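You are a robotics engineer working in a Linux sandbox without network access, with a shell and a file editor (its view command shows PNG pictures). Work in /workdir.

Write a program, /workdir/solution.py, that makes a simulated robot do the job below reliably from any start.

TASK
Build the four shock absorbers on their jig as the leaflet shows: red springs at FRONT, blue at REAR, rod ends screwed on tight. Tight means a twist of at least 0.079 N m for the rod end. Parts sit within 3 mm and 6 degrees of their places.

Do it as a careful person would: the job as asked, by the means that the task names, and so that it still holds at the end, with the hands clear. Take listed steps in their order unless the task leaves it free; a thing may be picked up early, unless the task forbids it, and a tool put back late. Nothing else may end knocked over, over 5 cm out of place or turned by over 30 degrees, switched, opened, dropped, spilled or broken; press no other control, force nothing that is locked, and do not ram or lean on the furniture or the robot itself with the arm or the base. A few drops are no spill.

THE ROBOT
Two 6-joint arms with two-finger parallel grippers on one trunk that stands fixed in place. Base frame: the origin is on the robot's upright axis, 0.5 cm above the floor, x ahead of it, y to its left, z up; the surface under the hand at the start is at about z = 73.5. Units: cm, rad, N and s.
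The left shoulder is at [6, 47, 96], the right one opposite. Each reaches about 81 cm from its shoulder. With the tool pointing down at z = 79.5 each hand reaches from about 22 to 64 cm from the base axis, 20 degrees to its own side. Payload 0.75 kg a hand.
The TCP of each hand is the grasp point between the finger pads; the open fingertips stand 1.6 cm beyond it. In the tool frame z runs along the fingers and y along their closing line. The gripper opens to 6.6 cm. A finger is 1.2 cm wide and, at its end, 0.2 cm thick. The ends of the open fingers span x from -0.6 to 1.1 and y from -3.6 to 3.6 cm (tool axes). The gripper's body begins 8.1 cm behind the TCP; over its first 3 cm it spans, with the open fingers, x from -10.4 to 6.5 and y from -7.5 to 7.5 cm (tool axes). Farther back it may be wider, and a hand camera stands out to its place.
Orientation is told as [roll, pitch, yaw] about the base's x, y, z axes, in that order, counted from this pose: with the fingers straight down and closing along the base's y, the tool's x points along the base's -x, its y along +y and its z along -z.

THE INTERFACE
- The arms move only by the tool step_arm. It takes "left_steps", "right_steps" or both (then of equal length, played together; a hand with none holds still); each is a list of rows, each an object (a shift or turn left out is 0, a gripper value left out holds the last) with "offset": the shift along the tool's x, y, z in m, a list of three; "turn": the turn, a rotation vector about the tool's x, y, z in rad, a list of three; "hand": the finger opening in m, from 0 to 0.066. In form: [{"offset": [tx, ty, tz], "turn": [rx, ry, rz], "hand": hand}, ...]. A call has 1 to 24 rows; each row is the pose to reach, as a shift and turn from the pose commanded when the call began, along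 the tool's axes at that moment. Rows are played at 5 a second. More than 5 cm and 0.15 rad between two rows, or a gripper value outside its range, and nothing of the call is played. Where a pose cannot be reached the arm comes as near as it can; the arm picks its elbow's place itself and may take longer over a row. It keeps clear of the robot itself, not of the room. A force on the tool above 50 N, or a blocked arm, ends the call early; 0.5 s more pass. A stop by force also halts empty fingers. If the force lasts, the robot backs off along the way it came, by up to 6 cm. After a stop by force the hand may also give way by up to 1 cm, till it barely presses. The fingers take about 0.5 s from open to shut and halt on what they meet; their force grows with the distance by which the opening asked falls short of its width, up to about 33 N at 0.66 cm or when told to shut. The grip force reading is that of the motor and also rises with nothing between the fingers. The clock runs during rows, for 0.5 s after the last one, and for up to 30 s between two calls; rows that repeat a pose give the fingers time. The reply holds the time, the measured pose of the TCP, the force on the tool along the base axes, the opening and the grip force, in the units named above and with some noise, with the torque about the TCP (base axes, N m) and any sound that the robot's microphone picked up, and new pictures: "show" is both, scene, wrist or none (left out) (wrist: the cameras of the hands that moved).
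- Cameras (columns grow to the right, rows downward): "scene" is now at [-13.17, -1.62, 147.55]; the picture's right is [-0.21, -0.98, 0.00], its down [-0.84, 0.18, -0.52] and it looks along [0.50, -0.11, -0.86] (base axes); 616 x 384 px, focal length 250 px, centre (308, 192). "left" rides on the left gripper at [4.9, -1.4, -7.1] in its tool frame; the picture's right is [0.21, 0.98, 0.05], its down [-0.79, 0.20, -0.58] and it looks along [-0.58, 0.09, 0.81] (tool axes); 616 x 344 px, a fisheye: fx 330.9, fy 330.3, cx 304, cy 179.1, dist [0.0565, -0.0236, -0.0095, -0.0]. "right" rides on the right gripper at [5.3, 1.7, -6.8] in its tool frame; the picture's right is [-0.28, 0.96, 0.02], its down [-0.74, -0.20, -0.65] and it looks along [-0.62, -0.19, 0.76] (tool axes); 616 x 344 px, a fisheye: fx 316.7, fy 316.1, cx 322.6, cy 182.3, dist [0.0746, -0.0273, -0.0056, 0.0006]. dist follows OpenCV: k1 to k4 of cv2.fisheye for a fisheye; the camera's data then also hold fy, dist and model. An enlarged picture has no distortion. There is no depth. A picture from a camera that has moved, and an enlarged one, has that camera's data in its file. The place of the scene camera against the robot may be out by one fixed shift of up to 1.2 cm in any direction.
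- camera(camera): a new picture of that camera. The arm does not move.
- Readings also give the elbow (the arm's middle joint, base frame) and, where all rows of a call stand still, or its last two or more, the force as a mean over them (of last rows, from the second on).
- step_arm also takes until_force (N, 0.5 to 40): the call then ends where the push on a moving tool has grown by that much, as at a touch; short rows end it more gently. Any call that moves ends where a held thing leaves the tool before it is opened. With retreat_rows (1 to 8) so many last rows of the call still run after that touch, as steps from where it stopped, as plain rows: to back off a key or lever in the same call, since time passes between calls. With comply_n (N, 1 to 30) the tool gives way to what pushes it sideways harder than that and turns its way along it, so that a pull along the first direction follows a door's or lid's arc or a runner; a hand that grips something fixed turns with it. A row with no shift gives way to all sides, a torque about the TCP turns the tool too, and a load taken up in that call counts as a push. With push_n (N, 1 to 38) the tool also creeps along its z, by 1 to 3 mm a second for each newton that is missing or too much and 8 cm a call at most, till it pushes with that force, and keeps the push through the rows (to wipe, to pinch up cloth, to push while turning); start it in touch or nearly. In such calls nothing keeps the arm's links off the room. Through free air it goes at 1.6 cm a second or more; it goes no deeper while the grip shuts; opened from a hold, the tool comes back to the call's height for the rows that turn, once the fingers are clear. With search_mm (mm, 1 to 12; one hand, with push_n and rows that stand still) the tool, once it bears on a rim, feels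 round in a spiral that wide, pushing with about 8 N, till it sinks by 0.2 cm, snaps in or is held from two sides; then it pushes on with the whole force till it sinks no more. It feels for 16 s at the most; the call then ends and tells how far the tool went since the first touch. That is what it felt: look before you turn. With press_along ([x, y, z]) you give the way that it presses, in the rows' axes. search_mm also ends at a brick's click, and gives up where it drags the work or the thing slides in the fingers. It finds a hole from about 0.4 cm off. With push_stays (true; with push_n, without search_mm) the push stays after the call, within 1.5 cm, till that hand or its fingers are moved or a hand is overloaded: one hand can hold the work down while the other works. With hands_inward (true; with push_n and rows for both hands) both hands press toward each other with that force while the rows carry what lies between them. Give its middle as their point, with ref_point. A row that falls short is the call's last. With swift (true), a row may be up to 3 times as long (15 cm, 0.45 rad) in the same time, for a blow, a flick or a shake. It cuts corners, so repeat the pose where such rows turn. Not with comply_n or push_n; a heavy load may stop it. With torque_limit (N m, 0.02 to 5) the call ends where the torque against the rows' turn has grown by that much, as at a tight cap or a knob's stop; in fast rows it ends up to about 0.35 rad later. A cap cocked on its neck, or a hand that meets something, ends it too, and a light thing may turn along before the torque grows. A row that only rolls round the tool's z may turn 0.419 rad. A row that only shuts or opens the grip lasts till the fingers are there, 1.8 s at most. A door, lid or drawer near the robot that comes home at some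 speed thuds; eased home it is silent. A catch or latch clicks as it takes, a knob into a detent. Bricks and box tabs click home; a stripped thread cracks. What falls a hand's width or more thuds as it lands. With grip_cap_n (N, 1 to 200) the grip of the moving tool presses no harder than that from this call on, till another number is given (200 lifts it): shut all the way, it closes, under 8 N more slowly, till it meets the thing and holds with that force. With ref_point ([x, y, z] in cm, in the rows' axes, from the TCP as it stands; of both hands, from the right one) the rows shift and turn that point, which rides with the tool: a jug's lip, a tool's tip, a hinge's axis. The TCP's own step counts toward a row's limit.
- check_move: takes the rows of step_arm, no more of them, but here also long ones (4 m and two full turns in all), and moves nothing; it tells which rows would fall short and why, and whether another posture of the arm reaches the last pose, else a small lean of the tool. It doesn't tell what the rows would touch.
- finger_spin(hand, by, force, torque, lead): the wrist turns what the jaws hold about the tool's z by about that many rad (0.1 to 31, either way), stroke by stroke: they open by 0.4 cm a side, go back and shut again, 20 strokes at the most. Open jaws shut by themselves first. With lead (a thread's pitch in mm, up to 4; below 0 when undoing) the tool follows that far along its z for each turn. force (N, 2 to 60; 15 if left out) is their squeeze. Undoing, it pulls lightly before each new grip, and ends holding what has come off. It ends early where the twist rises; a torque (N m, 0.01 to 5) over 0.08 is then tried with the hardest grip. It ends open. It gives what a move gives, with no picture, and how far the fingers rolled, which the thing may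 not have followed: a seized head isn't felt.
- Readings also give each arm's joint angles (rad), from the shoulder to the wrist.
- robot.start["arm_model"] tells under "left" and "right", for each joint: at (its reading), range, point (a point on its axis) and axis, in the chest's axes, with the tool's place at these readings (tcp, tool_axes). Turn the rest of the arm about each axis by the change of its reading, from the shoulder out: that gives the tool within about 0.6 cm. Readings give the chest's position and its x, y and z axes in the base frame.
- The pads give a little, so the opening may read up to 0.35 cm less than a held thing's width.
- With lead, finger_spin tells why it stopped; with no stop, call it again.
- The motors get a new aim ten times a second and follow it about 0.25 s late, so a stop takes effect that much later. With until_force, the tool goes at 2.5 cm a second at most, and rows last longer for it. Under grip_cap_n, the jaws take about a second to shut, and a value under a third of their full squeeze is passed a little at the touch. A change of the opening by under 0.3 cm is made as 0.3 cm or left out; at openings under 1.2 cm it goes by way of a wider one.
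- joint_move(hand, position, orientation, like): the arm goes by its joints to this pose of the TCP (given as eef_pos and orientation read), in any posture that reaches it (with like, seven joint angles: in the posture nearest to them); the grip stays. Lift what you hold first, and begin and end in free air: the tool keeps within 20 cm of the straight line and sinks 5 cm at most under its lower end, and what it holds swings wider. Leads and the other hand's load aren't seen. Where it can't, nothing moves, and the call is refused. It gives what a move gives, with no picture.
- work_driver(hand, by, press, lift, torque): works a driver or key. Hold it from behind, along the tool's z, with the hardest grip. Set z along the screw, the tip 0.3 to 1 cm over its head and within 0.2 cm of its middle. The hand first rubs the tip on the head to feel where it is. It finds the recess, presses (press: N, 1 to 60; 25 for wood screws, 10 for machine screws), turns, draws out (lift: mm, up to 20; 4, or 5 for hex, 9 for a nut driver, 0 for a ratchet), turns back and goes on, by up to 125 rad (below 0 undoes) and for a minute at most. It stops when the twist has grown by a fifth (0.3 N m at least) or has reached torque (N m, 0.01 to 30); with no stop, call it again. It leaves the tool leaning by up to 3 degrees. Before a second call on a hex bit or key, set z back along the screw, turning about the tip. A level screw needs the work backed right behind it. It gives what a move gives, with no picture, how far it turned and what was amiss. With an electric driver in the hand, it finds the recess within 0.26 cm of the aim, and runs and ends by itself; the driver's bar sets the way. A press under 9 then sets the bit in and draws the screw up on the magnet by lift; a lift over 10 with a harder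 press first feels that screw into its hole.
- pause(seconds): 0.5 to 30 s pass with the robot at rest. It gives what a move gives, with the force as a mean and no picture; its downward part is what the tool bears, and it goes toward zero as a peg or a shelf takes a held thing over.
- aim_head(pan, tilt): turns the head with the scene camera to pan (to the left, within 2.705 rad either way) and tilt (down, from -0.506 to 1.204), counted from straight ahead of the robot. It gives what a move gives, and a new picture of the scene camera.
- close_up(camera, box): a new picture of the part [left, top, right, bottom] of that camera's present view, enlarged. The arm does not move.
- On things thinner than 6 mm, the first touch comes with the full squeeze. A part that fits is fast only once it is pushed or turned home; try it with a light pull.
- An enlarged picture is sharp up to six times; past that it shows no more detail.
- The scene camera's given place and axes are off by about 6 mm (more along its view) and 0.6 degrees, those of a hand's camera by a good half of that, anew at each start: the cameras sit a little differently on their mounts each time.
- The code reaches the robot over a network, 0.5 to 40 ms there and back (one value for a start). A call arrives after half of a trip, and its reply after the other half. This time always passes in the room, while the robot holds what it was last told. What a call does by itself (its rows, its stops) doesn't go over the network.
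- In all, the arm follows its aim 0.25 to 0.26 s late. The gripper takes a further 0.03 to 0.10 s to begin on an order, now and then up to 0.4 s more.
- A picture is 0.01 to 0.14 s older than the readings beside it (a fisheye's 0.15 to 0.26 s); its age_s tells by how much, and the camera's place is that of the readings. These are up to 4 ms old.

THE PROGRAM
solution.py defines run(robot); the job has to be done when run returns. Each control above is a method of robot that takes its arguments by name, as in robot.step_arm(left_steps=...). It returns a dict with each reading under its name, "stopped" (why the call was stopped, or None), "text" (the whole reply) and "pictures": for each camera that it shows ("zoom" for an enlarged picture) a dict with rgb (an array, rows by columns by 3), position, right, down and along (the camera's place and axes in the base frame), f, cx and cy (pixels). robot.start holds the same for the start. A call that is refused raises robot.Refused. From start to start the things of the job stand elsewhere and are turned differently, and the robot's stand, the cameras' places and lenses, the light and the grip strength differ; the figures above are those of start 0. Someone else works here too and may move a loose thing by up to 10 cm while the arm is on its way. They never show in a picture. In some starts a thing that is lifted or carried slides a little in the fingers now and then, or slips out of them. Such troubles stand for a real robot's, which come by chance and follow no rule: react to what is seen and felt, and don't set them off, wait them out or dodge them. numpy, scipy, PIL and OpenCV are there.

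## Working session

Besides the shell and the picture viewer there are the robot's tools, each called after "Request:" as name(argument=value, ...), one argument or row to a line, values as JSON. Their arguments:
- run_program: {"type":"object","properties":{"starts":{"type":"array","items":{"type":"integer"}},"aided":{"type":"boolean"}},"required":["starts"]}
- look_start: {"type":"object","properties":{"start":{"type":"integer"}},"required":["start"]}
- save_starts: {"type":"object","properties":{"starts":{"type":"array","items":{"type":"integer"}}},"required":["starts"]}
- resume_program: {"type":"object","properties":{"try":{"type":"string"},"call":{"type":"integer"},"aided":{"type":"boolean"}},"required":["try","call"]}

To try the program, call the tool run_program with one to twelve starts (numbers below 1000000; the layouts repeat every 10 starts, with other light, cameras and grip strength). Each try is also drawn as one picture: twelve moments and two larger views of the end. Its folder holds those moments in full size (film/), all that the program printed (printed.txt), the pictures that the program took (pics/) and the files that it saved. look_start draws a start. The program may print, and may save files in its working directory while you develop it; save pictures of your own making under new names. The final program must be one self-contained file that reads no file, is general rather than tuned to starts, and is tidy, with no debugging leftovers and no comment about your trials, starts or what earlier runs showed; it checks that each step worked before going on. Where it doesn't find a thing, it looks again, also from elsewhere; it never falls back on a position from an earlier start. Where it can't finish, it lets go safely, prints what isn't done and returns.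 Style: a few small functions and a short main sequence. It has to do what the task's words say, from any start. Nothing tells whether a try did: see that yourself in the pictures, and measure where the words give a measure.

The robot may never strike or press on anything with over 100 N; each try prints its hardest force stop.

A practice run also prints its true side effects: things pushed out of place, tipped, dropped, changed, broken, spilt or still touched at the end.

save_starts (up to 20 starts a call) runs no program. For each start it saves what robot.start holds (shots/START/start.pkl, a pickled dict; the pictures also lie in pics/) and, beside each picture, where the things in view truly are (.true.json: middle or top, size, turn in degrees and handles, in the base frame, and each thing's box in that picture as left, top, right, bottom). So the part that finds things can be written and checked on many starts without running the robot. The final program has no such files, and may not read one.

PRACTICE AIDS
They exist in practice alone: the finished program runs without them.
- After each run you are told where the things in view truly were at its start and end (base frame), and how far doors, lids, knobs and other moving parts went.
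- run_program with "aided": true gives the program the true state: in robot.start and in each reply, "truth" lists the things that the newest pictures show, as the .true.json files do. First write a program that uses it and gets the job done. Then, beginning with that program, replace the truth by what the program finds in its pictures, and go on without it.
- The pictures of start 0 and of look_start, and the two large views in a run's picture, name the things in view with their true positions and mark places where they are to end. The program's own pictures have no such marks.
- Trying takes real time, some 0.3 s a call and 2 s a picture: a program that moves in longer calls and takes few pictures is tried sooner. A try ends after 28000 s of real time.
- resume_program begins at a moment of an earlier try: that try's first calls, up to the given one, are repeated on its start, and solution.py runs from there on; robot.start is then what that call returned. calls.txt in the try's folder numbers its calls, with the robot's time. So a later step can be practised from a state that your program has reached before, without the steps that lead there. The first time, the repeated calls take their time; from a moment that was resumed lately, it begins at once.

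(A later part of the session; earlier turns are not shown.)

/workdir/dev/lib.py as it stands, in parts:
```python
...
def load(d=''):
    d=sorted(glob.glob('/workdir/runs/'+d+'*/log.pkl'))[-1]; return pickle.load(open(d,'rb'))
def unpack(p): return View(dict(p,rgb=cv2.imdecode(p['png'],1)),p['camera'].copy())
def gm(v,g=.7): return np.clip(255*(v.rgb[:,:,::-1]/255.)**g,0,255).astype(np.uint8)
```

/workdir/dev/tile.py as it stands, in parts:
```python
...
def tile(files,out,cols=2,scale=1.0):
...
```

```bash
cd /workdir && cat src/30_vision.py src/40_arm.py
```

```text
# ---------------------------------------------------------------- pictures

RAY_STEPS = np.r_[np.geomspace(0.06, 1.5, 14), np.arange(1.8, 12, 0.4)]


def camera_pose(picture):
    axes = np.c_[picture["right"], picture["down"], picture["along"]]
    return pose(picture["position"], Rotation.from_matrix(axes).as_matrix())


def box_round(pixel, size, picture):
    """A box of that size round the pixel, pushed inside the picture."""
    half = np.array(size) / 2
    centre = np.clip(pixel, half, np.array(picture["rgb"].shape[1::-1]) - half)
    return np.r_[centre - half, centre + half].tolist()


class View:
    """An enlarged picture and the pose of its camera."""

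    def __init__(self, picture, camera):
        self.camera = camera
        self.focal, self.centre = picture["f"], np.array([picture["cx"], picture["cy"]])
        self.rgb = picture["rgb"]
        self.size = np.array(self.rgb.shape[1::-1])
        self.image = cv2.GaussianBlur(20 * np.sqrt(self.rgb.astype(np.float32) + 10), (0, 0), 0.9)
        self.noise = max(np.median(norm(self.image[::3, 2:] - self.image[::3, :-2], axis=2)), 0.8)
        self.maps = {}

    def project(self, points):
        local = (points - self.camera[:3, 3]) @ self.camera[:3, :3]
        return local[..., :2] / np.maximum(local[..., 2:], 0.01) * self.focal + self.centre

    def shows(self, pixels):
        return np.all((pixels > 3) & (pixels < self.size - 4), axis=-1)

    def on_level(self, pixels, height):
        """The points at that height which these pixels show."""
        rays = np.c_[(np.atleast_2d(pixels) - self.centre) / self.focal, np.ones(np.size(pixels) // 2)]
        rays = rays @ self.camera[:3, :3].T
        return self.camera[:3, 3] + rays * (height - self.camera[2, 3]) / rays[:, 2:]

    def hidden(self, points, things):
        rays = points[:, None] + RAY_STEPS[:, None] * unit(self.camera[:3, 3] - points)[:, None]
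        return np.any([thing.contains(rays).any(1) for thing in things], axis=0)

    def outline(self, thing, others=()):
        """Points and tangents of the thing's edges that no solid hides."""
        edges = thing.shape.edges
        points = apply(thing.pose, edges[:, :3] * thing.scale)
        tangents, radius = edges[:, 3:6] @ thing.pose[:3, :3].T, edges[:, 6:] * thing.scale
        toward = self.camera[:3, 3] - points
        toward -= tangents * np.sum(toward * tangents, 1, keepdims=True)
        ratio = np.clip(radius / norm(toward, axis=1, keepdims=True), -1, 1)
        points += radius * (np.cross(tangents, unit(toward)) * np.sqrt(1 - ratio ** 2) + unit(toward) * ratio)
        keep = (np.abs(ratio[:, 0]) < 1) & ~self.hidden(points, [thing, *others])
        return points[keep], tangents[keep]

    def normals(self, points, tangents):
        along = unit(self.project(points + 0.01 * tangents) - self.project(points))
        return along[:, ::-1] * [-1, 1]

    def edge_maps(self, slack):
        """For eight directions, how surely an edge lies within some pixels."""
        if slack not in self.maps:
            dx, dy = (cv2.Sobel(self.image, -1, *order) / (4 * self.noise) for order in ((1, 0), (0, 1)))
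            xx, yy, xy = (np.einsum("ijk,ijk->ij", a, b) for a, b in ((dx, dx), (dy, dy), (dx, dy)))
            strength, direction = (xx + yy) / (xx + yy + 16), np.arctan2(2 * xy, xx - yy)
            disc = cv2.getStructuringElement(cv2.MORPH_ELLIPSE, (2 * slack + 1,) * 2)
            maps = [strength * np.maximum(2 * np.cos(direction - k * np.pi / 4) - 1, 0) for k in range(8)]
            maps = np.array([cv2.GaussianBlur(cv2.dilate(m, disc), (0, 0), 0.7 * slack) for m in maps])
            self.maps[slack] = np.pad(maps - 0.5 * maps.mean(0), ((0, 0), (1, 1), (1, 1)))
        return self.maps[slack]

    def scan(self, thing, shifts, slack, others=(), samples=120):
        """How well the thing's outline meets the picture's edges at each of the shifts."""
        points, tangents = self.outline(thing, others)
        if not len(points):
            return np.zeros(len(shifts))
        chosen = np.linspace(0, len(points) - 1, min(samples, len(points))).astype(int)
        bins = np.round(heading(self.normals(points[chosen], tangents[chosen]).T) * 8 / np.pi).astype(int) % 8
        maps, total = self.edge_maps(slack), 0
        for point, direction in zip(points[chosen], bins):
            u, v = np.clip(self.project(point + shifts) + 1.5, 0, self.size + 1).astype(int).T
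            total = total + maps[direction, v, u]
        return total / len(chosen)

    def crossings(self, pixels, normals, reach):
        """Offsets and weights of the picture's edges along the normals."""
        steps = np.arange(-reach - 2, reach + 3)
        lines = (pixels[:, None] + steps[:, None] * normals[:, None]).astype(np.float32)
        colours = cv2.remap(self.image, lines, None, cv2.INTER_LINEAR, borderMode=cv2.BORDER_REPLICATE)
        slope = norm(colours[:, 2:] - colours[:, :-2], axis=2) / self.noise
        before, peak, after = slope[:, :-2], slope[:, 1:-1], slope[:, 2:]
        offsets = steps[2:-2] + np.clip(0.5 * (before - after) / np.minimum(before - 2 * peak + after, -1e-6), -1, 1)
        return offsets, (peak > before) * (peak >= after) * peak ** 4 / (peak ** 4 + 3.5 ** 4)

    def fit(self, thing, others=(), reach=6.0, sigma=(1, 1, 1, 0.1, 0.1, 0.1), centre=None):
        """The thing moved so that its outline lies on the picture's edges, and the share that does.

        sigma tells how far it may be shifted and turned, reach how many pixels it may be off."""
        centre = thing.pose[:3, 3] if centre is None else centre
        prior, change, fitted = np.diag(1 / np.square(sigma)), np.zeros(6), thing
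        for width in np.geomspace(reach, 0.8, 2 + int(np.log2(reach))):
            points, tangents = self.outline(fitted, others)
            inside = self.shows(self.project(points))
            if inside.sum() < 12:
                return thing, 0.0
            points, normals = points[inside], self.normals(points[inside], tangents[inside])
            pixels = self.project(points)
            offsets, strength = self.crossings(pixels, normals, int(3 * width) + 1)
            slope = np.array([np.sum((self.project(points + 1e-3 * axis) - pixels) * normals, 1)
                              for axis in np.eye(3)]).T / 1e-3
            jacobian, step = np.c_[slope, np.cross(points - centre - change[:3], slope)], np.zeros(6)
            for _ in range(12):
                match = strength * np.exp(-0.5 * ((offsets - (jacobian @ step)[:, None]) / width) ** 2)
                weights = match / (match.sum(1, keepdims=True) + 0.3) / width ** 2
                step = np.linalg.solve(jacobian.T * weights.sum(1) @ jacobian + prior,
                                       jacobian.T @ np.sum(weights * offsets, 1) - prior @ change)
            change += step
            fitted = thing.at(moved(thing.pose, change[:3], change[3:], centre))
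        return fitted, match.max(1).mean()

    def find(self, thing, radius, others=(), depth=0.0, **options):
        """As fit, for a thing that may be so far off across the line of sight and along it."""
        ray = thing.middle - self.camera[:3, 3]
        pixel = norm(ray) / self.focal
        slack = int(np.clip(radius / pixel / 15, 2, 5))
        across = span(radius, slack * pixel)
        shifts = grid(span(depth, 0.04 * norm(ray)), across, across) @ np.linalg.svd(ray[None])[2]
        best = shifts[self.scan(thing, shifts, slack, others).argmax()]
        return self.fit(thing.at(moved(thing.pose, best)), others, 2 * slack, **options)


# ---------------------------------------------------------------- arms
# Postures count six joints so that the tool's axes are Rz Ry Ry Rz Ry Rz, with straight links.

JOINTS = [0, 1, 3, 4, 5, 6]
STRAIGHTEST_ELBOW = 0.4
OPEN_WIDE = 6.6


class Arm:
    """An arm with its hand camera. Poses are true ones: the readings corrected by the calibration."""

    def __init__(self, robot, side):
        self.robot, self.side = robot, side
        model, self.lens = robot.start["arm_model"][side], robot.start["pictures"][side]
        shoulder, elbow, wrist = np.array(model["point"])[[1, 3, 5]]
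        self.shoulder = shoulder + robot.start["chest position"]
        self.links = [norm(elbow - shoulder), norm(wrist - elbow), norm(model["tcp"] - wrist)]
        self.outward = np.sign(shoulder[1])
        self.signs = np.array([-self.outward, 1, 1, -self.outward, 1, -self.outward])
        self.zeros = np.array([0, 0.196, -0.196, 0, 0, 0])
        self.low, self.high = np.array(model["range"])[JOINTS].T + self.zeros + [[0.06], [-0.06]]
        self.low[2] = STRAIGHTEST_ELBOW
        self.offsets, self.trim = np.zeros(6), np.zeros((2, 6))
        self.note(robot.start)
        self.mount = inv(self.tool) @ camera_pose(self.lens)
        self.aim, self.load = None, None

    def note(self, reply):
        """Takes over the readings of a reply."""
        self.reply, self.width = reply, reply[self.side + "_width"]
        angles = np.array(reply[self.side + "_joint angles"])[JOINTS] * self.signs + self.zeros
        axes = Rotation.from_euler("xyz", reply[self.side + "_orientation"]).as_matrix() @ FINGERS_DOWN
        finer = self.solutions(pose(reply[self.side + "_eef_pos"], axes))
        self.reading = next((q for q in finer if norm(q - angles) < 0.02), angles)

    @property
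    def posture(self):
        return self.reading + self.offsets

    @property
    def tool(self):
        return self.forward(self.posture)

    @property
    def fingers(self):
        return Thing(fingers_shape(self.width), self.tool, 1.0)

    @property
    def held(self):
        return self.load.at(self.tool @ self.load.pose)

    def elbow(self, q):
        return self.shoulder + self.links[0] * rot_z(q[0]) @ rot_y(q[1]) @ UP

    def forward(self, q):
        forearm = rot_z(q[0]) @ rot_y(q[1] + q[2])
        axes = forearm @ rot_z(q[3]) @ rot_y(q[4]) @ rot_z(q[5])
        return pose(self.elbow(q) + self.links[1] * forearm[:, 2] + self.links[2] * axes[:, 2], axes)

    def solutions(self, tool):
        upper, lower, hand = self.links
        wrist = tool[:3, 3] - hand * tool[:3, 2] - self.shoulder
        cosine = (wrist @ wrist - upper ** 2 - lower ** 2) / (2 * upper * lower)
        if abs(cosine) > 1:
            return []
        waist, bend = heading(wrist), np.arccos(cosine)
        lift = np.arctan2(norm(wrist[:2]), wrist[2]) - np.arctan2(lower * np.sin(bend), upper + lower * cosine)
        rest = rot_y(-lift - bend) @ rot_z(-waist) @ tool[:3, :3]
        return [np.array([waist, lift, bend, heading(flip * rest[:, 2]), flip * tilt(rest),
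                          np.arctan2(flip * rest[2, 1], -flip * rest[2, 0])]) for flip in (1, -1)]

    def inverse(self, tool, near=None):
        """The posture that reaches the pose, or None. With near, it continues that posture."""
        postures = [q for q in self.solutions(tool)
                    if np.all(q - self.offsets > self.low) and np.all(q - self.offsets < self.high)]
        if near is None:
            return min(postures, key=lambda q: abs(q[3]), default=None)
        return next((q for q in postures if np.abs(q - near).max() < 1.4), None)

    def balls(self, q, hand):
        """Balls round the forearm, the camera and the hand."""
        tool = self.forward(q)
        forearm = row_of_balls((*self.elbow(q), 5), (*apply(tool, -self.links[2] * UP), 4), 8)
        return np.vstack([placed(tool, np.vstack([hand, (*apply(self.mount, -0.6 * UP), 1.5)])), forearm])

    def command(self, q, directions):
        """The motor angles at which the soft joints come to rest in the posture, coming in these directions."""
        hand = self.forward(q)[:3, 2]
        forearm, weight = rot_z(q[0]) @ rot_y(q[1] + q[2]), np.cross(UP, hand)
        lever = np.sin(q[1]) + 0.6 * np.sin(q[1] + q[2]) + 0.15 * hand @ rot_z(q[0])[:, 0]
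        sag = [0, 4.5 + 17 * lever, 6, 11 * weight @ forearm[:, 2], 3 * weight @ forearm @ rot_z(q[3])[:, 1], 0]
        friction = np.array([2.0, 10 + 8.5 * abs(lever), 6.5, 2.3, 3, 2.2])
        trim = np.where(directions > 0, *self.trim) * np.abs(directions)
        return q - self.offsets + (directions * friction - sag) / 1000 + trim

    def jump(self, q):
        """Goes straight through joint space."""
        angles = self.command(q, np.clip((q - self.posture) / 0.02, -1, 1))
        aim = self.forward(angles)
        self.note(self.robot.joint_move(
            hand=self.side, position=aim[:3, 3].tolist(),
            orientation=Rotation.from_matrix(aim[:3, :3] @ FINGERS_DOWN).as_euler("xyz").tolist(),
            like=np.insert((angles - self.zeros) * self.signs, 2, 0).tolist()))
        self.finish(aim)

    def finish(self, aim):
        """The commanded pose is known only after a call that ran through."""
        self.aim = None if self.reply["stopped"] or "out of reach" in self.reply["text"] else aim
        if self.reply["stopped"]:
            raise Setback(f"the {self.side} arm was stopped: {self.reply['stopped']}")

    def follow(self, tools, free=True, **options):
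        """Plays a path of up to 20 poses. In free air, the miss at its end trims the friction model."""
        if self.aim is None:
            self.jump(self.posture)
        path = [self.posture]
        for tool in tools:
            path.append(self.inverse(tool, path[-1]))
            if path[-1] is None:
                raise Setback(f"the {self.side} arm cannot reach that far")
        steps = np.diff(path, axis=0)
        directions = np.sign(steps) * (np.abs(steps) * len(steps) > 0.001)
        aims = [self.forward(self.command(q, d)) for q, d in zip(path, [*directions, directions[-1]])]
        rows = [inv(self.aim) @ aim for aim in aims + aims[-1:]]
        rows = [{"offset": (row[:3, 3] / 100).tolist(), "turn": rotvec(row).tolist()} for row in rows]
        self.note(self.robot.step_arm(**{self.side + "_steps": rows}, **options))
        self.finish(aims[-1])
        if free:
            miss = np.clip(path[-1] - self.posture, -0.008, 0.008) * [0.4, 0.6, 0.4, 0.1, 0.2, 0.1]
            self.trim = np.clip(self.trim + miss * [directions[-1] > 0, directions[-1] < 0], -0.012, 0.012)

    def slide(self, goal, step=1.0, free=True):
        """Goes along a straight line."""
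        start = self.tool
        shift, turn = goal[:3, 3] - start[:3, 3], rotvec(goal @ inv(start))
        count = int(np.clip(max(norm(shift) / step, norm(turn) / 0.06) + 1.5, 1, 20))
        shares = np.sin(np.arange(1, count + 1) / count * np.pi / 2)
        self.follow([moved(start, share * shift, share * turn) for share in shares], free)

    def settle(self, goal, tolerance=0.12, tries=4):
        for _ in range(tries):
            self.slide(goal)
            if norm((goal - self.tool)[:3, 3]) < tolerance:
                break

    def rest(self):
        self.note(self.robot.pause(seconds=0.5))

    def grip(self, width, **options):
        self.note(self.robot.step_arm(**{self.side + "_steps": [{"hand": width / 100}] * 2}, **options))
        self.finish(self.aim)

    def look(self, point, radius):
        """An enlarged picture of the hand camera that shows so much round the point."""
        camera = self.tool @ self.mount
        local = apply(inv(camera), point)
        angle = np.arctan2(norm(local[:2]), local[2])
        pixel = (self.lens["cx"], self.lens["cy"]) + self.lens["f"] * angle * unit(local[:2])
        size = np.clip(2 * self.lens["f"] * np.arctan(radius / norm(local)), 104, 336)
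        reply = self.robot.close_up(camera=self.side, box=box_round(pixel, (size, size), self.lens))
        return View(reply["pictures"]["zoom"], camera)


class Head:
    """The scene camera, turned toward the table."""

    def __init__(self, robot):
        self.robot = robot
        self.lens = robot.aim_head(pan=-0.1, tilt=0.85)["pictures"]["scene"]
        self.whole = View(self.lens, camera_pose(self.lens))

    def look(self, point, zoom=6.0):
        box = box_round(self.whole.project(point), self.whole.size / zoom, self.lens)
        return View(self.robot.close_up(camera="scene", box=box)["pictures"]["zoom"], self.whole.camera)

    def panorama(self, points):
        """One sharp picture that shows all the points, put together from enlarged ones."""
        width, height = self.whole.size
        pixels = self.whole.project(points)
        cells = np.unique(pixels[self.whole.shows(pixels)] * 6 // self.whole.size, axis=0).astype(int)
        rgb = cv2.resize(self.lens["rgb"], None, fx=6, fy=6)
        for column, row in cells:
            box = np.array([column * width, row * height, (column + 1) * width, (row + 1) * height])
            tile = self.robot.close_up(camera="scene", box=(box / 6).tolist())["pictures"]["zoom"]
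            place = rgb[box[1]:box[3], box[0]:box[2]]
            place[:] = np.clip(tile["rgb"] * np.median((place + 1.0) / (tile["rgb"] + 1.0), axis=(0, 1)), 0, 255)
        (left, top), (right, bottom) = cells.min(0) * self.whole.size, (cells.max(0) + 1) * self.whole.size
        return View({"rgb": rgb[top:bottom, left:right], "f": tile["f"], "cx": tile["cx"] + box[0] - left,
                     "cy": tile["cy"] + box[1] - top}, self.whole.camera)
```

```bash
cd /workdir && cat src/50_calibration.py src/60_bench.py dev/spy.py dev/exp.py dev/m1.py dev/lib.py
```

```text
# ---------------------------------------------------------------- calibration

ROUGH_TABLE = 74.0
WORK_AREA = grid(np.arange(24, 78, 3), np.arange(-68, 50, 3), [ROUGH_TABLE, ROUGH_TABLE + 6])
SIGHT_ANGLE = 0.4


def leaning(azimuth, lean):
    """Tool axes with the camera on the side of the azimuth and the hand leaning over to that side."""
    return rot_z(azimuth + np.pi) @ rot_y(-lean) @ FINGERS_DOWN


def viewpoint(arm, point, azimuth, elevation, distance):
    """The tool pose from which the hand camera sees the point past the fingertips."""
    axes = leaning(azimuth, np.pi / 2 - elevation - SIGHT_ANGLE)
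    return pose(point + distance * rot_z(azimuth) @ rot_y(-elevation)[:, 0] - axes @ arm.mount[:3, 3], axes)


def parked(arm):
    return arm.inverse(pose(arm.shoulder + (17, 20 * arm.outward, 8), leaning(np.pi + 0.85 * arm.outward, 0)))


def calibrate_mount(arm):
    """Shifts the hand camera to where it sees its own fingers."""
    view = arm.look(arm.fingers.point(0.5), 6)
    fingers, share = view.find(arm.fingers, 0.9, depth=0.7, sigma=(1, 1, 1, 0.002, 0.002, 0.002))
    return share, inv(fingers.pose) @ view.camera


def coloured(view):
    """Masks of what is red and what is blue."""
    red, green, blue = np.moveaxis(cv2.GaussianBlur(view.rgb, (0, 0), 1).astype(np.float32) + 3, 2, 0)
    return (red > 1.8 * green) & (green < 1.5 * blue), blue > 1.4 * red


def blobs(mask, closing):
    """Middles and areas of the patches of a mask."""
    mask = cv2.morphologyEx(mask.astype(np.uint8), cv2.MORPH_CLOSE, np.ones((closing, closing)))
    _, _, stats, middles = cv2.connectedComponentsWithStats(mask)
    return middles[1:], stats[1:, cv2.CC_STAT_AREA]


def find_jig(view):
    """The jig, from the pair of a red and a blue label that its outline fits best."""
    labels, found = [], []
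    for mask in coloured(view):
        middles, areas = blobs(mask, 9)
        labels.append(view.on_level(middles[(areas > 900) & (areas < 7000)], ROUGH_TABLE + PLATE_THICKNESS))
    for front, rear in itertools.product(*labels):
        scale, axes = norm(front - rear) / 14, rot_z(heading(front - rear) - np.pi / 2)
        if 0.82 < scale < 1.25:
            jig = Thing(JIG, pose((front + rear) / 2 + 2.8 * scale * axes[:, 0], axes), scale)
            found.append(view.fit(jig, sigma=(2, 2, 2, 0.004, 0.004, 0.1)))
    jig, share = max(found, key=lambda fit: fit[1], default=(None, 0))
    if share < 0.5:
        raise Setback("the jig is not in view")
    return jig


def sight_jig(arm, jig):
    """Postures of the arm, each with the pose of its camera against the jig."""
    mounts, sightings = [calibrate_mount(arm)], []
    for turn, elevation, distance in ((0.1, 0.75, 42), (0.9, 0.7, 44), (0.4, 1.05, 33), (-0.4, 0.8, 40),
                                      (1.5, 0.95, 35), (0.6, 0.9, 36), (1.1, 1.15, 31), (-0.15, 0.9, 37),
                                      (1.4, 0.7, 44), (0.45, 0.7, 46), (1.0, 0.9, 38), (0.2, 0.9, 40)):
        posture = arm.inverse(viewpoint(arm, jig.middle, np.pi - turn * arm.outward, elevation, distance))
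        if posture is None or len(sightings) == 6:
            continue
        arm.jump(posture)
        arm.rest()
        if len(mounts) < 3:
            mounts.append(calibrate_mount(arm))
            arm.mount = max(mounts, key=lambda fit: fit[0])[1]
        view = arm.look(jig.middle, 20)
        rolls = np.outer(span(0.1, 0.05), unit(jig.middle - view.camera[:3, 3]))
        seen, share = max((view.find(jig.at(moved(jig.pose, turn=roll)), 8, [arm.fingers], 3, sigma=[5] * 6)
                           for roll in rolls), key=lambda fit: fit[1])
        seen, share = view.fit(seen, [arm.fingers], sigma=[5] * 6)
        rec("cal", side=arm.side, q=arm.reading, share=share, view=pack(view), seen=seen.pose, mounts=mounts)  # dev
        if share > 0.55:
            sightings.append((arm.reading, inv(seen.pose) @ view.camera))
    arm.jump(parked(arm))
    if len(sightings) < 3:
        raise Setback(f"the {arm.side} camera does not find the jig")
    return sightings


def calibrate(arms, head, rough):
    """Finds the joints' offsets and the cameras' true poses, and returns the true jig."""
    sightings = [sight_jig(arm, rough) for arm in arms]

    def jig_of(x):
        return Thing(JIG, pose(rough.pose[:3, 3] + x[:3], rot_z(heading(rough.pose[:, 0]) + x[3])),
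                     rough.scale * (1 + x[4]))

    def mount_of(arm, values):
        return moved(arm.mount, turn=values[6:], about=UP)

    def misses(x):
        result = [x[5:] / np.tile([0.1] * 6 + [0.006] * 3, 2)]
        for arm, seen, values in zip(arms, sightings, x[5:].reshape(2, 9)):
            for reading, camera in seen:
                camera = jig_of(x).pose @ pose(camera[:3, 3] * (1 + x[4]), camera[:3, :3])
                miss = inv(arm.forward(reading + values[:6])) @ camera @ inv(mount_of(arm, values))
                result += [(apply(miss, 10 * UP) - 10 * UP) / 0.1, rotvec(miss) / 0.004]
        return np.concatenate(result)

    solution = least_squares(misses, least_squares(misses, np.zeros(23)).x, loss="cauchy", f_scale=1.5).x
    for arm, values in zip(arms, solution[5:].reshape(2, 9)):
        arm.offsets, arm.mount = values[:6], mount_of(arm, values)
    jig, camera = jig_of(solution), inv(rough.pose) @ head.whole.camera
    head.whole.camera[:] = jig.pose @ pose(camera[:3, 3] * jig.scale / rough.scale, camera[:3, :3])
    print("jig", jig.pose[:3, 3], round(jig.scale, 3), [len(s) for s in sightings], np.abs(misses(solution)).mean().round(2))  # dev
    return jig


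# ---------------------------------------------------------------- the bench and free paths

class Bench:
    """The robot and all that is known of the table before it."""

    def __init__(self, robot):
        self.arms = [Arm(robot, side) for side in ("left", "right")]
        for arm in self.arms:
            arm.jump(parked(arm))
        self.head = Head(robot)
        self.overview = self.head.panorama(WORK_AREA)
        self.jig = calibrate(self.arms, self.head, find_jig(self.overview))
        self.scale = self.jig.scale
        self.table = self.jig.point(-PLATE_THICKNESS)[2]
        self.loose, self.fixtures, self.stacks = [], [], [[] for _ in SOCKET_PLACES]

    def other(self, arm):
        return self.arms[arm is self.arms[0]]

    def things(self, but=()):
        everything = [self.jig, *self.fixtures, *self.loose, *itertools.chain(*self.stacks)]
        return [thing for thing in everything if thing not in but]

    def room(self, arm, width, things, load=None, beside=None):
        """A function that tells how much room the arm has in a posture, beside the other arm if given."""
        obstacles = [thing.balls for thing in things]
        if beside is not None:
            obstacles.append(beside.balls(beside.posture, beside.fingers.shape.balls))
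        obstacles, hand = np.vstack(obstacles), fingers_shape(width).balls
        if load is not None:
            hand = np.vstack([hand, load.balls])

        def clearance(q, tips_down=False):
            balls = arm.balls(q, hand)
            heights = balls[:, 2] - balls[:, 3] - self.table
            return min(gap(balls, obstacles), heights[balls[:, 3] > 0.7 * tips_down].min())
        return clearance

    def travel(self, arm, goal):
        """Takes the arm to a posture, lifting it as far as the way needs."""
        clearance = self.room(arm, arm.width, self.things(), arm.load, self.other(arm))
        ends = np.array([arm.tool[:3, 3], arm.forward(goal)[:3, 3]])

        def lifted(q, angle):
            return np.clip(q + angle * np.array([0, -1, 0, 0, np.cos(q[3]), 0]), arm.low + arm.offsets, arm.high + arm.offsets)

        def margin(route):
            samples = [q for a, b in zip(route, route[1:]) for q in np.linspace(a, b, int(25 * norm(b - a)) + 3)[1:]]
            return min(clearance(q) - min(3, 0.3 * norm(ends - arm.forward(q)[:3, 3], axis=1).min()) for q in samples)

        routes = []
        for first, second in sorted(itertools.product((0, 0.12, 0.25, 0.45), repeat=2), key=sum):
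            route = [lifted(q, angle) for q, angle in ((arm.posture, first), (goal, second)) if angle] + [goal]
            routes.append((margin([arm.posture, *route]), route))
            if routes[-1][0] > 0.3:
                break
        best, route = max(routes, key=lambda entry: entry[0])
        if best < -1:
            raise Setback(f"the {arm.side} arm finds no free way")
        for posture in route:
            arm.jump(posture)

    def watch(self, arm, point, azimuth, elevation=0.3, distance=28):
        """Brings the hand camera as near to that view of the point as it can get."""
        clearance = self.room(arm, arm.width, self.things(), beside=self.other(arm))
        changes = grid(span(3.1, 0.2), np.arange(0, 0.7, 0.15), np.arange(0, 41, 8))
        for change in changes[np.argsort(norm(changes * (1, 2, 0.025), axis=1))]:
            posture = arm.inverse(viewpoint(arm, point, *(change + (azimuth, elevation, distance))))
            if posture is not None and clearance(posture) > 4:
                self.travel(arm, posture)
                return arm.rest()
        raise Setback(f"the {arm.side} camera gets no view")




# ---- development only
import pickle, time, traceback
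REC = []
def rec(tag, **kw):
    REC.append(dict(tag=tag, call=SPY.n, clock=SPY.clock, **kw))
class Spy:
    def __init__(s, robot):
        s._r = robot; s.start = robot.start; s.Refused = robot.Refused; s.n = 0; s.truth = []; s.clock = 0; s.seen = []; s.calls = []
    def __getattr__(s, name):
        def call(**kw):
            s.n += 1; r = getattr(s._r, name)(**kw); s.clock = r.get('clock', s.clock)
            if r.get('pictures') and r.get('truth') is not None: s.truth = r['truth']; s.seen += r['truth']
            s.calls.append((s.n, name, {k: v for k, v in r.items() if k not in ('pictures', 'truth')}))
            return r
        return call
def pack(v):
    return dict(png=cv2.imencode('.jpg', v.rgb, [cv2.IMWRITE_JPEG_QUALITY, 98, cv2.IMWRITE_JPEG_SAMPLING_FACTOR, cv2.IMWRITE_JPEG_SAMPLING_FACTOR_444])[1], f=v.focal, cx=v.centre[0], cy=v.centre[1], camera=v.camera.copy())
def run(robot):
    global SPY
    np.set_printoptions(precision=2, suppress=True, linewidth=200)
    SPY = Spy(robot); t0 = time.time()
    try: main(SPY)
    except Exception: print(traceback.format_exc()[-900:])
    finally:
        pickle.dump((REC, SPY.calls), open('log.pkl', 'wb')); print('real time', round(time.time() - t0))
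NAMES={'damper':DAMPER,'preload collar':COLLAR,'red coil spring':RED_SPRING,'blue coil spring':BLUE_SPRING,'yellow spring cup':CUP,'rod end':ROD_END}
def from_truth(b,robot):
    for t in robot.start['truth']:
        if t['name'] in NAMES and not t['tilt']:
            b.loose.append(Thing(NAMES[t['name']],pose((*t['centre'][:2],t['foot_top_z'][0]),rot_z(np.radians(t['yaw']))),b.scale))
    z=min(t.pose[2,3] for t in b.loose); print('table',round(b.table,2),z)
    for t in b.loose: t.pose[2,3]+=b.table-z
def grasp(part,h,az,lean,bite):
    R=leaning(az,lean); return pose(part.point(h)-R@(0.35-0.3*R[2,0],0,1.6-bite),R)
def back(T,d): return T@pose((0,0,-d))
def shot(tag,cam,point,r,**kw):
    v=cam.look(point,r); rec(tag,view=pack(v),point=point,side=getattr(cam,'side','scene'),**kw); return v
def main(robot):
    b=Bench(robot); from_truth(b,robot); L,R=b.arms
    print([np.degrees(a.offsets) for a in b.arms],robot.clock)
    d=min((t for t in b.loose if t.shape is DAMPER),key=lambda t:norm(t.middle-L.shoulder)); az=heading(L.shoulder-d.middle)
    b.watch(R,d.point(2),-2.4,0.3,20); shot('stand',R,d.point(4),7)
    L.grip(3.6); G=grasp(d,4.5,az,.45,.8); b.travel(L,L.inverse(back(G,8))); L.settle(back(G,3.5))
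    v=shot('pre',L,d.point(5),6); d2,q=v.find(d,1,[L.fingers],sigma=(1,1,1,.02,.02,.001)); print('found',d2.middle-d.middle,q)
    G=grasp(d2,4.5,az,.45,.8); L.settle(G); print('miss',(L.tool-G)[:3,3]); L.grip(0); print(L.width,L.reply['left_grip_force'])
    b.loose.remove(d); L.load=d2.at(inv(L.tool)@d2.pose)
    L.slide(raised(L.tool,3)); shot('held',L,L.held.point(3),6,T=L.held.pose); shot('lift',R,d.point(4),7); shot('lift',b.head,d.point(4),6)
    L.slide(raised(L.tool,10),2)
    P=np.array([34,2,b.table+17])
    b.watch(R,P,-1.9,0.0,20)
    for a in (1.3,1.8,2.3,2.8):
        T=pose(P,leaning(a,.45)); b.travel(L,L.inverse(T)); L.rest(); shot('show',R,L.held.middle,6.5,T=L.held.pose,s=b.scale,tool=L.tool,w=L.width); shot('own',L,L.held.middle,6.5,T=L.held.pose,s=b.scale,tool=L.tool,w=L.width)
    robot.camera(camera='scene'); print([t for t in robot.truth if t['name']=='damper' and t['centre'][2]>83],L.held.middle,np.degrees(heading(L.held.pose[:,0])))
import glob,sys,pickle,time
for f in sorted(glob.glob('/workdir/src/[0-8]*.py')): exec(compile(open(f).read(),f,'exec'))
from tile import tile
np.set_printoptions(precision=3,suppress=True,linewidth=200)
def camT(p): return pose(p['position'],Rotation.from_matrix(np.c_[p['right'],p['down'],p['along']]).as_matrix())
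def draw(v,things,others=(),gain=1.4,crop=None,k=1,col=(0,255,0)):
    im=np.clip(v.rgb[:,:,::-1]*gain,0,255).astype(np.uint8).copy()
    U=np.vstack([v.project(v.outline(t,[o for o in others if o is not t])[0]) for t in things]) if things else np.zeros((0,2))
    if crop and len(U):
        c=np.clip((U.min(0)+U.max(0))/2,crop/2,v.size-crop/2); o=(c-crop/2).astype(int); im=im[o[1]:o[1]+crop,o[0]:o[0]+crop]; U=U-o
    if k!=1: im=cv2.resize(im,None,fx=k,fy=k,interpolation=cv2.INTER_CUBIC if k>1 else cv2.INTER_AREA); U=(U+.5)*k-.5
    im=im.copy()
    for u in U:
        if 0<=u[0]<im.shape[1]-1 and 0<=u[1]<im.shape[0]-1: im[int(u[1]+.5),int(u[0]+.5)]=col
    return im
def outline_all(v,thing):
    edges = thing.shape.edges
    points = apply(thing.pose, edges[:, :3] * thing.scale)
    tangents, radius = edges[:, 3:6] @ thing.pose[:3, :3].T, edges[:, 6:] * thing.scale
    toward = v.camera[:3, 3] - points
    toward -= tangents * np.sum(toward * tangents, 1, keepdims=True)
    ratio = np.clip(radius / norm(toward, axis=1, keepdims=True), -1, 1)
    points += radius * (np.cross(tangents, unit(toward)) * np.sqrt(1 - ratio ** 2) + unit(toward) * ratio)
    return points,tangents
def shapefit(build,g,free,obs,widths=(6,4,2.5,1.5,1,1),extra=None,sig=None,gsig=0.3):
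    """obs: list of dict(v,T,s,arg,others)"""
    g=np.array(g,float); free=list(free); nf=len(free); g0=g.copy()
    for w in widths:
        A=[];b=[]
        for i,o in enumerate(obs):
            v=o['v']; t=Thing(build(g,o.get('arg')),o['T'],o['s']); P,Tn=outline_all(v,t)
            keep=v.shows(v.project(P))&~v.hidden(P,[t,*o.get('others',())]); P=P[keep]; N=v.normals(P,Tn[keep]); U=v.project(P)
            off,st=v.crossings(U,N,int(3*w)+1); m=st*np.exp(-.5*(off/w)**2); j=m.argmax(1); k=np.arange(len(j)); d=off[k,j]; wt=np.sqrt(m[k,j]/(1+(d/(0.4*w))**2))/(0.4*w)
            sl=np.array([np.sum((v.project(P+1e-3*a)-U)*N,1) for a in np.eye(3)]).T/1e-3
            J=np.zeros((len(P),nf+6*len(obs))); J[:,nf+6*i:nf+6*i+6]=np.c_[sl,np.cross(P-o['T'][:3,3],sl)]
            for c,f in enumerate(free):
                g2=g.copy(); g2[f]+=1e-4; P2=outline_all(v,Thing(build(g2,o.get('arg')),o['T'],o['s']))[0][keep]; J[:,c]=np.sum((P2-P)*sl,1)/1e-4
            A.append(J*wt[:,None]); b.append(d*wt); o['q']=m[k,j].mean(); o['res']=np.median(abs(d[m[k,j]>.3]))
            Z=np.zeros((6,J.shape[1])); Z[:,nf+6*i:nf+6*i+6]=np.diag(1/np.array(sig or [1,1,1,.1,.1,.1])); A.append(Z); b.append(np.zeros(6))
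        Z=np.zeros((nf,J.shape[1])); Z[:,:nf]=np.eye(nf)/gsig; A.append(Z); b.append((g0-g)[free]/gsig)
        x=np.linalg.lstsq(np.vstack(A),np.concatenate(b),rcond=None)[0]; g[free]+=x[:nf]
        for i,o in enumerate(obs): o['T']=moved(o['T'],x[nf+6*i:nf+6*i+3],x[nf+6*i+3:nf+6*i+6])
    return g
def load(d=''):
    d=sorted(glob.glob('/workdir/runs/'+d+'*/log.pkl'))[-1]; return pickle.load(open(d,'rb'))
def unpack(p): return View(dict(p,rgb=cv2.imdecode(p['png'],1)),p['camera'].copy())
def gm(v,g=.7): return np.clip(255*(v.rgb[:,:,::-1]/255.)**g,0,255).astype(np.uint8)
```

```bash
cd /workdir && cat dev/sf4.py dev/t.py dev/m_pan.py dev/tile.py; ls runs/015_start3 runs/015_start3/* | head -60; cat runs/015_start3/calls.txt | head -80; ls pics
```

```text
from lib import *
R,C=load('015'); S=.941
def rect(xs,ys,z,n=(12,40)):
    c=np.array([(xs[i],ys[j],z) for i,j in ((0,0),(1,0),(1,1),(0,1),(0,0))]); return np.vstack([line(p,q,k) for p,q,k in zip(c,c[1:],n*2)])
def jig(g,_):
    x0,x1,Y,t,l0,l1,m0,m1,a,b,h=g
    E=[rect((x0,x1),(-Y,Y),0),rect((x0,x1),(-Y,Y),-t),rect((l0,l1),(m0,m1),0,(4,20)),rect((l0,l1),(-m1,-m0),0,(4,20))]
    for y in (-10.5,-3.5,3.5,10.5): E+=[rect((-a,a),(y-b,y+b),z,(6,6)) for z in (0,h)]
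    return Shape('j',E,[block((4.15,14.95,1),-UP)]+JIG.solids,[(0,0,0,0)])
obs=[dict(v=unpack(r['view']),T=r['seen'],s=S/1.0134) for i,r in enumerate(R) if r['tag']=='cal' and i not in(2,8)]
g=shapefit(jig,[-4.2,4.2,15,.6,-3.59,-2,1.8,12.2,1.15,1.45,1.3],range(11),obs,widths=(2,2,1.5,1,1),sig=[5,5,5,.3,.3,.3]); print(g,[round(o['q'],2) for o in obs])
def circ(r,h,n):
    a=np.linspace(0,2*np.pi,n,endpoint=False); c,s,z=np.cos(a),np.sin(a),0*a; return np.c_[r*c,r*s,z+h,-s,c,z,z]
def side(r,a,b,n): return line((0,0,a),(0,0,b),n,r)
def damper(g,_):
    Rc,z0,z1,Rb,z2,r3,z3,r4,z4,r5,z5,rr,z6,rt,H,z1b,Rc2=g
    return Shape('d',[circ(Rc,z0,40),circ(Rc,z1b,40),circ(Rc2,z1,40),side(Rc,z0,z1b,4),circ(Rb,z1,30),side(Rb,z1,z2,20),circ(Rb,z2,36),circ(r3,z3,30),circ(r4,z3,24),circ(r4,z4,24),side(r4,z3,z4,3),circ(r5,z5,20),side(rr,z5,z6,14),side(rt,z6,H,6),circ(rt,z6,8),circ(rt-.04,H,12)],
      [tube(Rc,z0,z1b),tube(Rc2,z0,z1),tube(Rb,z0,z2),tube(r3,z0,z3),tube(r4,z0,z4),tube(r5,z0,z5),tube(rr,z0,H-.05)],[(0,0,0,0)])
g=[1.18,1.3,2.15,.9,6.7,.7,6.9,.5,7.3,.38,7.4,.175,9.8,.175,10.6,2.05,1.08]
P=[r for r in R if r['tag']!='cal']; obs=[]
for i,T in ((0,pose((35.1,21.8,75.2))),(0,pose((35.5,15.8,75.2))),(1,pose((35.1,21.8,75.2))),(2,None),(3,pose((35.5,15.8,75.2))),(5,None),(6,None),(7,None),(8,None),(10,None)):
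    v=unpack(P[i]['view']); t=Thing(damper(g,0),T if T is not None else P[i]['T'],S); t,q=v.find(t,1,depth=1.5,sigma=(1,1,1,.1,.1,.1)); o=[Thing(fingers_shape(P[i]['w']),P[i]['tool'],1)] if 'tool' in P[i] else []
    obs.append(dict(v=v,T=t.pose,s=S,others=o))
g=shapefit(damper,g,[0,2,4,5,6,7,8,9,10,11,12,13,14,15,16],obs,widths=(6,6,4,4,3,2,1.5,1,1)); print(g,[(round(o['q'],2),round(np.degrees(tilt(o['T'])),1)) for o in obs]); print(np.array([o['T'][:3,3] for o in obs]))
tile([draw(o['v'],[Thing(damper(g,None),o['T'],S)],o['others'],gain=1.5,crop=500) for o in (obs[1],obs[2],obs[5])],'a.png',3)
im=gm(unpack(P[3]['view']))[280:420,250:390]; cv2.imwrite('b.png',cv2.resize(im,None,fx=4,fy=4,interpolation=cv2.INTER_CUBIC))
from lib import *
R,C=load('015'); S=.941
truth=dict(collar=[(36,-1.6),(31.1,-10.7),(59.7,-14.4),(65.4,-11.2)],cup=[(42.9,-22.1),(40.4,-9.1),(63.7,-23.1)],spring=[(53.3,10.3),(61.9,5),(53.3,19.6)],damper=[(41.5,16.1),(35.5,15.8)])
Jw=pose((47.02,-2.33,74.1+.58*S),rot_z(-.03)); out={k:[] for k in truth}
for r in R:
    if r['tag']!='cal': continue
    v=unpack(r['view']); j0=Thing(JIG,pose(r['seen'][:3,3],rot_z(heading(r['seen'][:,0]))),S/1.0134); j,q=v.find(j0,8,depth=3,sigma=[5]*3+[.003]*3); j,q=v.fit(j,sigma=[5]*6); print(round(q,2),np.degrees(rotvec(j.pose)).round(1),end=' ')
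    Cj=inv(j.pose)@v.camera; v.camera=Jw@pose(Cj[:3,3]*1.0134,Cj[:3,:3])
    for k,sh in (('collar',COLLAR),('cup',CUP),('spring',RED_SPRING),('damper',DAMPER)):
        for xy in truth[k]:
            t=Thing(sh,pose((*xy,74.1+.62*(k=='damper'))),S)
            if not v.shows(v.project(t.middle)): continue
            t2,q=v.find(t,.8,depth=1,sigma=(2,2,2,.001,.001,.001))
            if q>.5: out[k].append((v.camera[2,3]-t.pose[2,3])/(v.camera[2,3]-t2.pose[2,3]))
print()
for k,o in out.items(): print(k,np.median(o).round(4),np.sort(o))
def main(robot):
    arms=[Arm(robot,s) for s in ('left','right')]
    for a in arms:
        v=a.look(a.fingers.point(1),6); rec('own',view=pack(v),tool=a.tool,width=a.width,side=a.side)
        a.jump(a.inverse(pose((15,72*a.outward,105),rot_z(a.outward)@FINGERS_DOWN)))
    head=Head(robot)
    v=head.panorama(grid(np.arange(23,78,3),np.arange(-68,50,3),[74,80]))
    rec('pan',view=pack(v),truth=list({(t['name'],*t['centre']):t for t in robot.seen}.values())); print(v.size,robot.n)
    rec('leaflet',view=pack(head.look(np.array([78,0,88]),3)))
import sys, cv2, numpy as np
def tile(files,out,cols=2,scale=1.0):
    ims=[cv2.imread(f) if isinstance(f,str) else f for f in files]
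    if scale!=1: ims=[cv2.resize(i,None,fx=scale,fy=scale,interpolation=cv2.INTER_AREA if scale<1 else cv2.INTER_CUBIC) for i in ims]
    h=max(i.shape[0] for i in ims); w=max(i.shape[1] for i in ims)
    rows=(len(ims)+cols-1)//cols
    o=np.zeros((h*rows,w*cols,3),np.uint8)
    for k,i in enumerate(ims):
        o[k//cols*h:k//cols*h+i.shape[0],k%cols*w:k%cols*w+i.shape[1]]=i
        if isinstance(files[k],str): cv2.putText(o,files[k].split('/')[-1][:-4],(k%cols*w+3,k//cols*h+12),0,0.4,(0,255,0),1)
    cv2.imwrite(out,o)
if __name__=='__main__':
    tile(sys.argv[4:],sys.argv[1],int(sys.argv[2]),float(sys.argv[3]))
runs/015_start3/calls.txt
runs/015_start3/film.png
runs/015_start3/log.pkl
runs/015_start3/printed.txt
runs/015_start3/solution.py

runs/015_start3:
calls.txt
film
film.png
log.pkl
pics
printed.txt
solution.py

runs/015_start3/film:
00_0s.png
01_5s.png
02_11s.png
03_17s.png
04_32s.png
05_39s.png
06_53s.png
07_61s.png
08_75s.png
09_80s.png
10_87s.png
11_87s.png

runs/015_start3/pics:
000_left.json
000_left.png
000_right.json
000_right.png
000_scene.json
000_scene.png
004_scene.json
004_scene.png
005_zoom.json
005_zoom.png
006_zoom.json
006_zoom.png
007_zoom.json
007_zoom.png
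008_zoom.json
008_zoom.png
009_zoom.json
009_zoom.png
010_zoom.json
010_zoom.png
011_zoom.json
011_zoom.png
012_zoom.json
012_zoom.png
013_zoom.json
013_zoom.png
014_zoom.json
014_zoom.png
015_zoom.json
015_zoom.png
1 2.1 s joint_move
2 5.0 s joint_move
3 6.1 s aim_head
4 6.2 s close_up
5 6.2 s close_up
6 6.2 s close_up
7 6.3 s close_up
8 6.3 s close_up
9 6.3 s close_up
10 6.4 s close_up
11 6.4 s close_up
12 6.4 s close_up
13 6.5 s close_up
14 6.5 s close_up
15 6.5 s close_up
16 6.6 s close_up
17 6.6 s close_up
18 6.6 s close_up
19 6.7 s close_up
20 6.7 s close_up
21 7.1 s close_up
22 10.4 s joint_move
23 11.4 s pause
24 11.4 s close_up
25 11.5 s close_up
26 13.9 s joint_move
27 14.9 s pause
28 14.9 s close_up
29 15.0 s close_up
30 17.5 s joint_move
31 18.5 s pause
32 18.5 s close_up
33 20.9 s joint_move
34 21.9 s pause
35 21.9 s close_up
36 24.1 s joint_move
37 25.2 s pause
38 25.2 s close_up
39 27.5 s joint_move
40 28.5 s pause
41 28.5 s close_up
42 32.1 s joint_move
43 32.2 s close_up
44 35.4 s joint_move
45 36.4 s pause
46 36.4 s close_up
47 36.5 s close_up
48 39.0 s joint_move
49 40.0 s pause
50 40.0 s close_up
51 40.1 s close_up
52 42.4 s joint_move
53 43.5 s pause
54 43.5 s close_up
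55 45.9 s joint_move
56 46.9 s pause
57 46.9 s close_up
58 49.2 s joint_move
59 50.2 s pause
60 50.2 s close_up
61 52.5 s joint_move
62 53.5 s pause
63 53.5 s close_up
64 56.8 s joint_move
65 60.9 s joint_move
66 62.0 s pause
67 62.0 s close_up
68 63.1 s step_arm
69 65.6 s joint_move
70 67.8 s step_arm
71 67.8 s close_up
72 69.6 s step_arm
73 70.7 s step_arm
74 72.4 s step_arm
75 72.4 s close_up
76 72.5 s close_up
77 72.5 s close_up
78 74.7 s step_arm
79 76.7 s joint_move
80 77.7 s pause
```

View /workdir/start0/pics/000_scene.png

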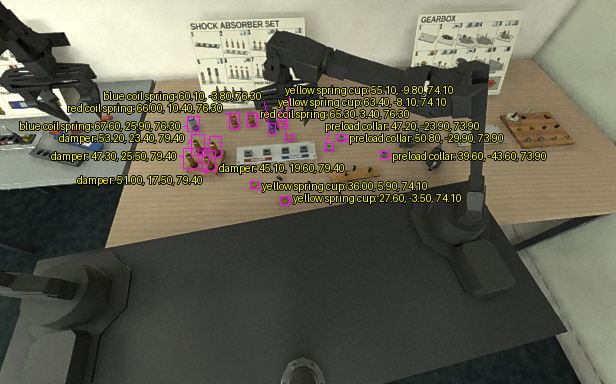

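View /workdir/dev/a.png

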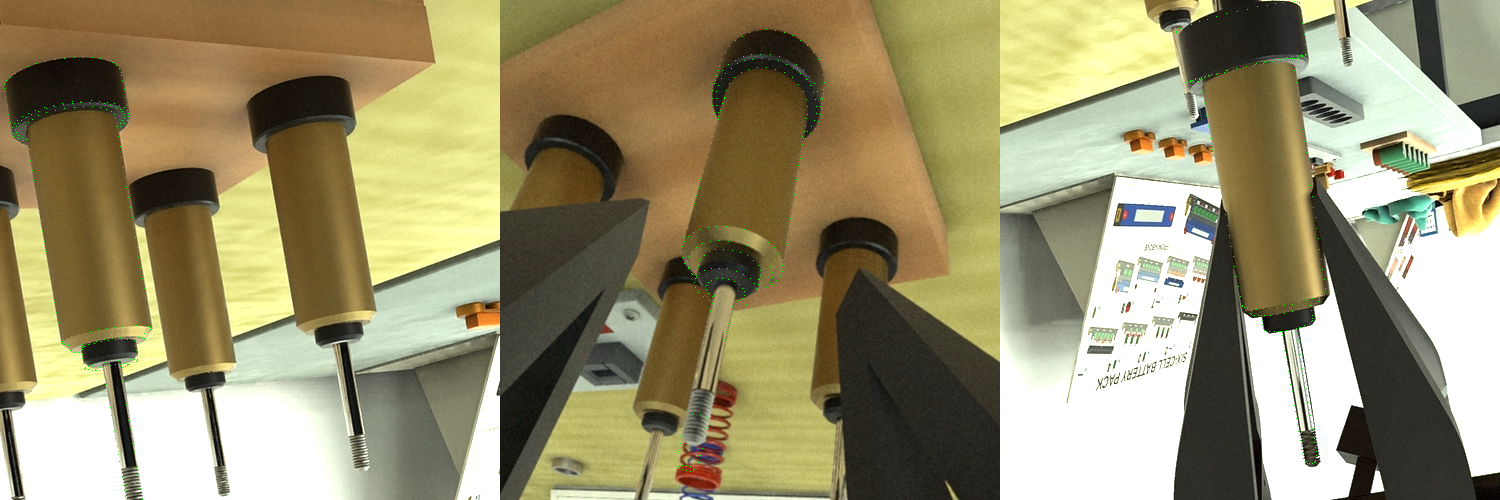

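View /workdir/runs/015_start3/film.png

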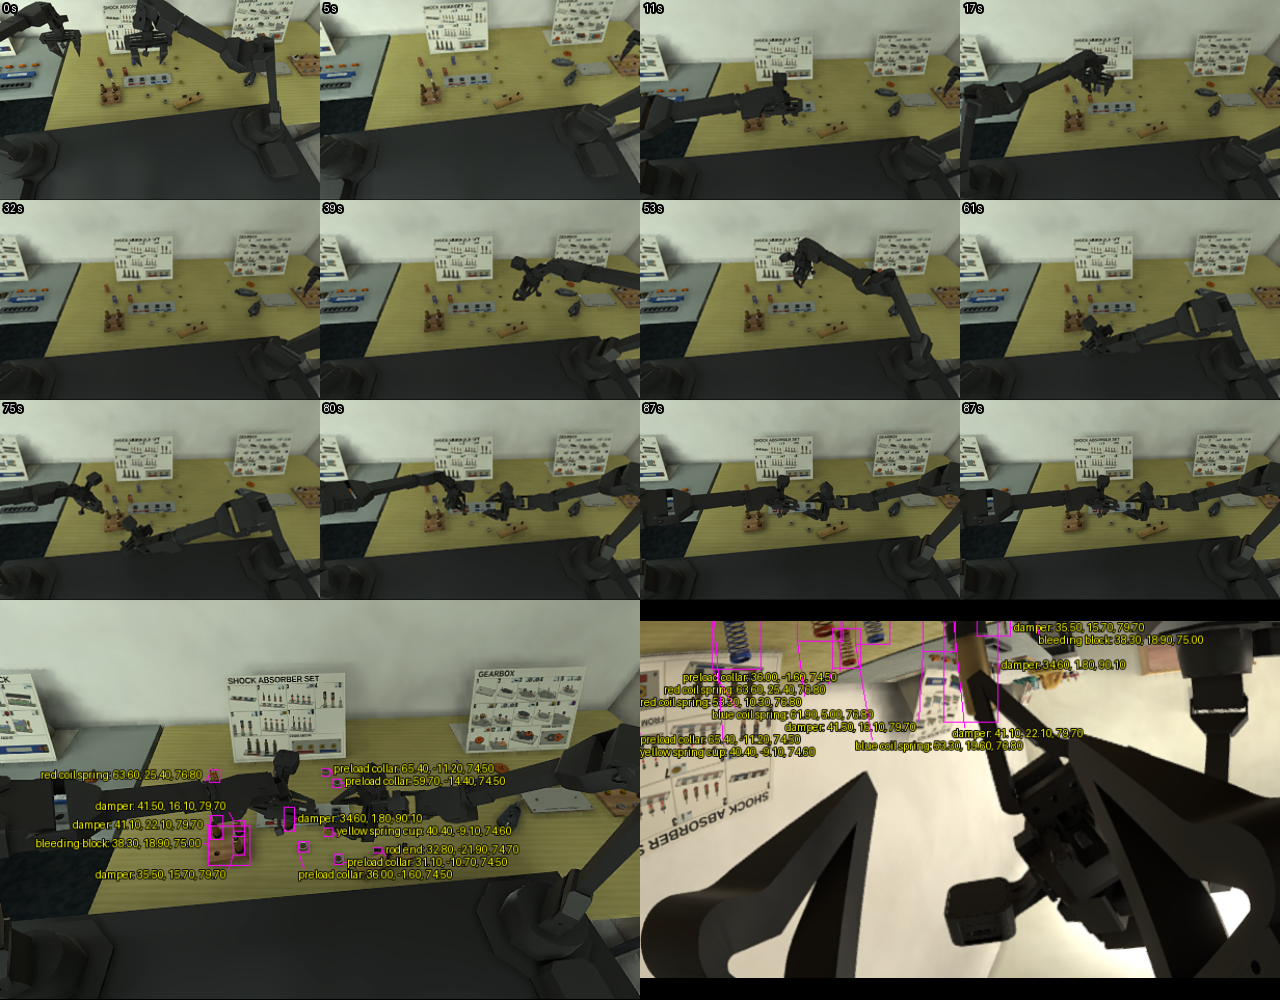

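```bash
cd /workdir/dev && cat > v.py <<'E'
from lib import *
R,C=load('015')
P=[r for r in R if r['tag']!='cal']
print([(r['tag'],r['side']) for r in P])
tile([cv2.resize(gm(unpack(r['view'])),(400,400)) for r in P],'a.png',5)
E
python3 v.py; cat ../runs/015_start3/printed.txt
```

```text
[('stand', 'right'), ('pre', 'left'), ('held', 'left'), ('lift', 'right'), ('lift', 'scene'), ('show', 'right'), ('own', 'left'), ('show', 'right'), ('own', 'left'), ('show', 'right'), ('own', 'left'), ('show', 'right'), ('own', 'left')]
jig [47.02 -2.33 75.12] 0.941 [6, 6] 1.42
table 74.55 74.1
[array([ 0.19, -0.43,  0.16,  0.02,  1.28, -2.28]), array([ 0.41, -0.21, -0.36, -0.48,  0.92,  0.47])] 56.8
found [-0.74  0.29  0.54] 0.36388182257195945
miss [ 0.07  0.03 -0.01]
1.73 33.0
[{'name': 'damper', 'centre': [34.6, 1.8, 90.1], 'size': [2.4, 2.4, 10.0], 'yaw': 147.0, 'tilt': 0, 'foot_top_z': [85.1, 95.1]}] [33.84  2.06 91.16] 147.39183154474387
real time 80
```

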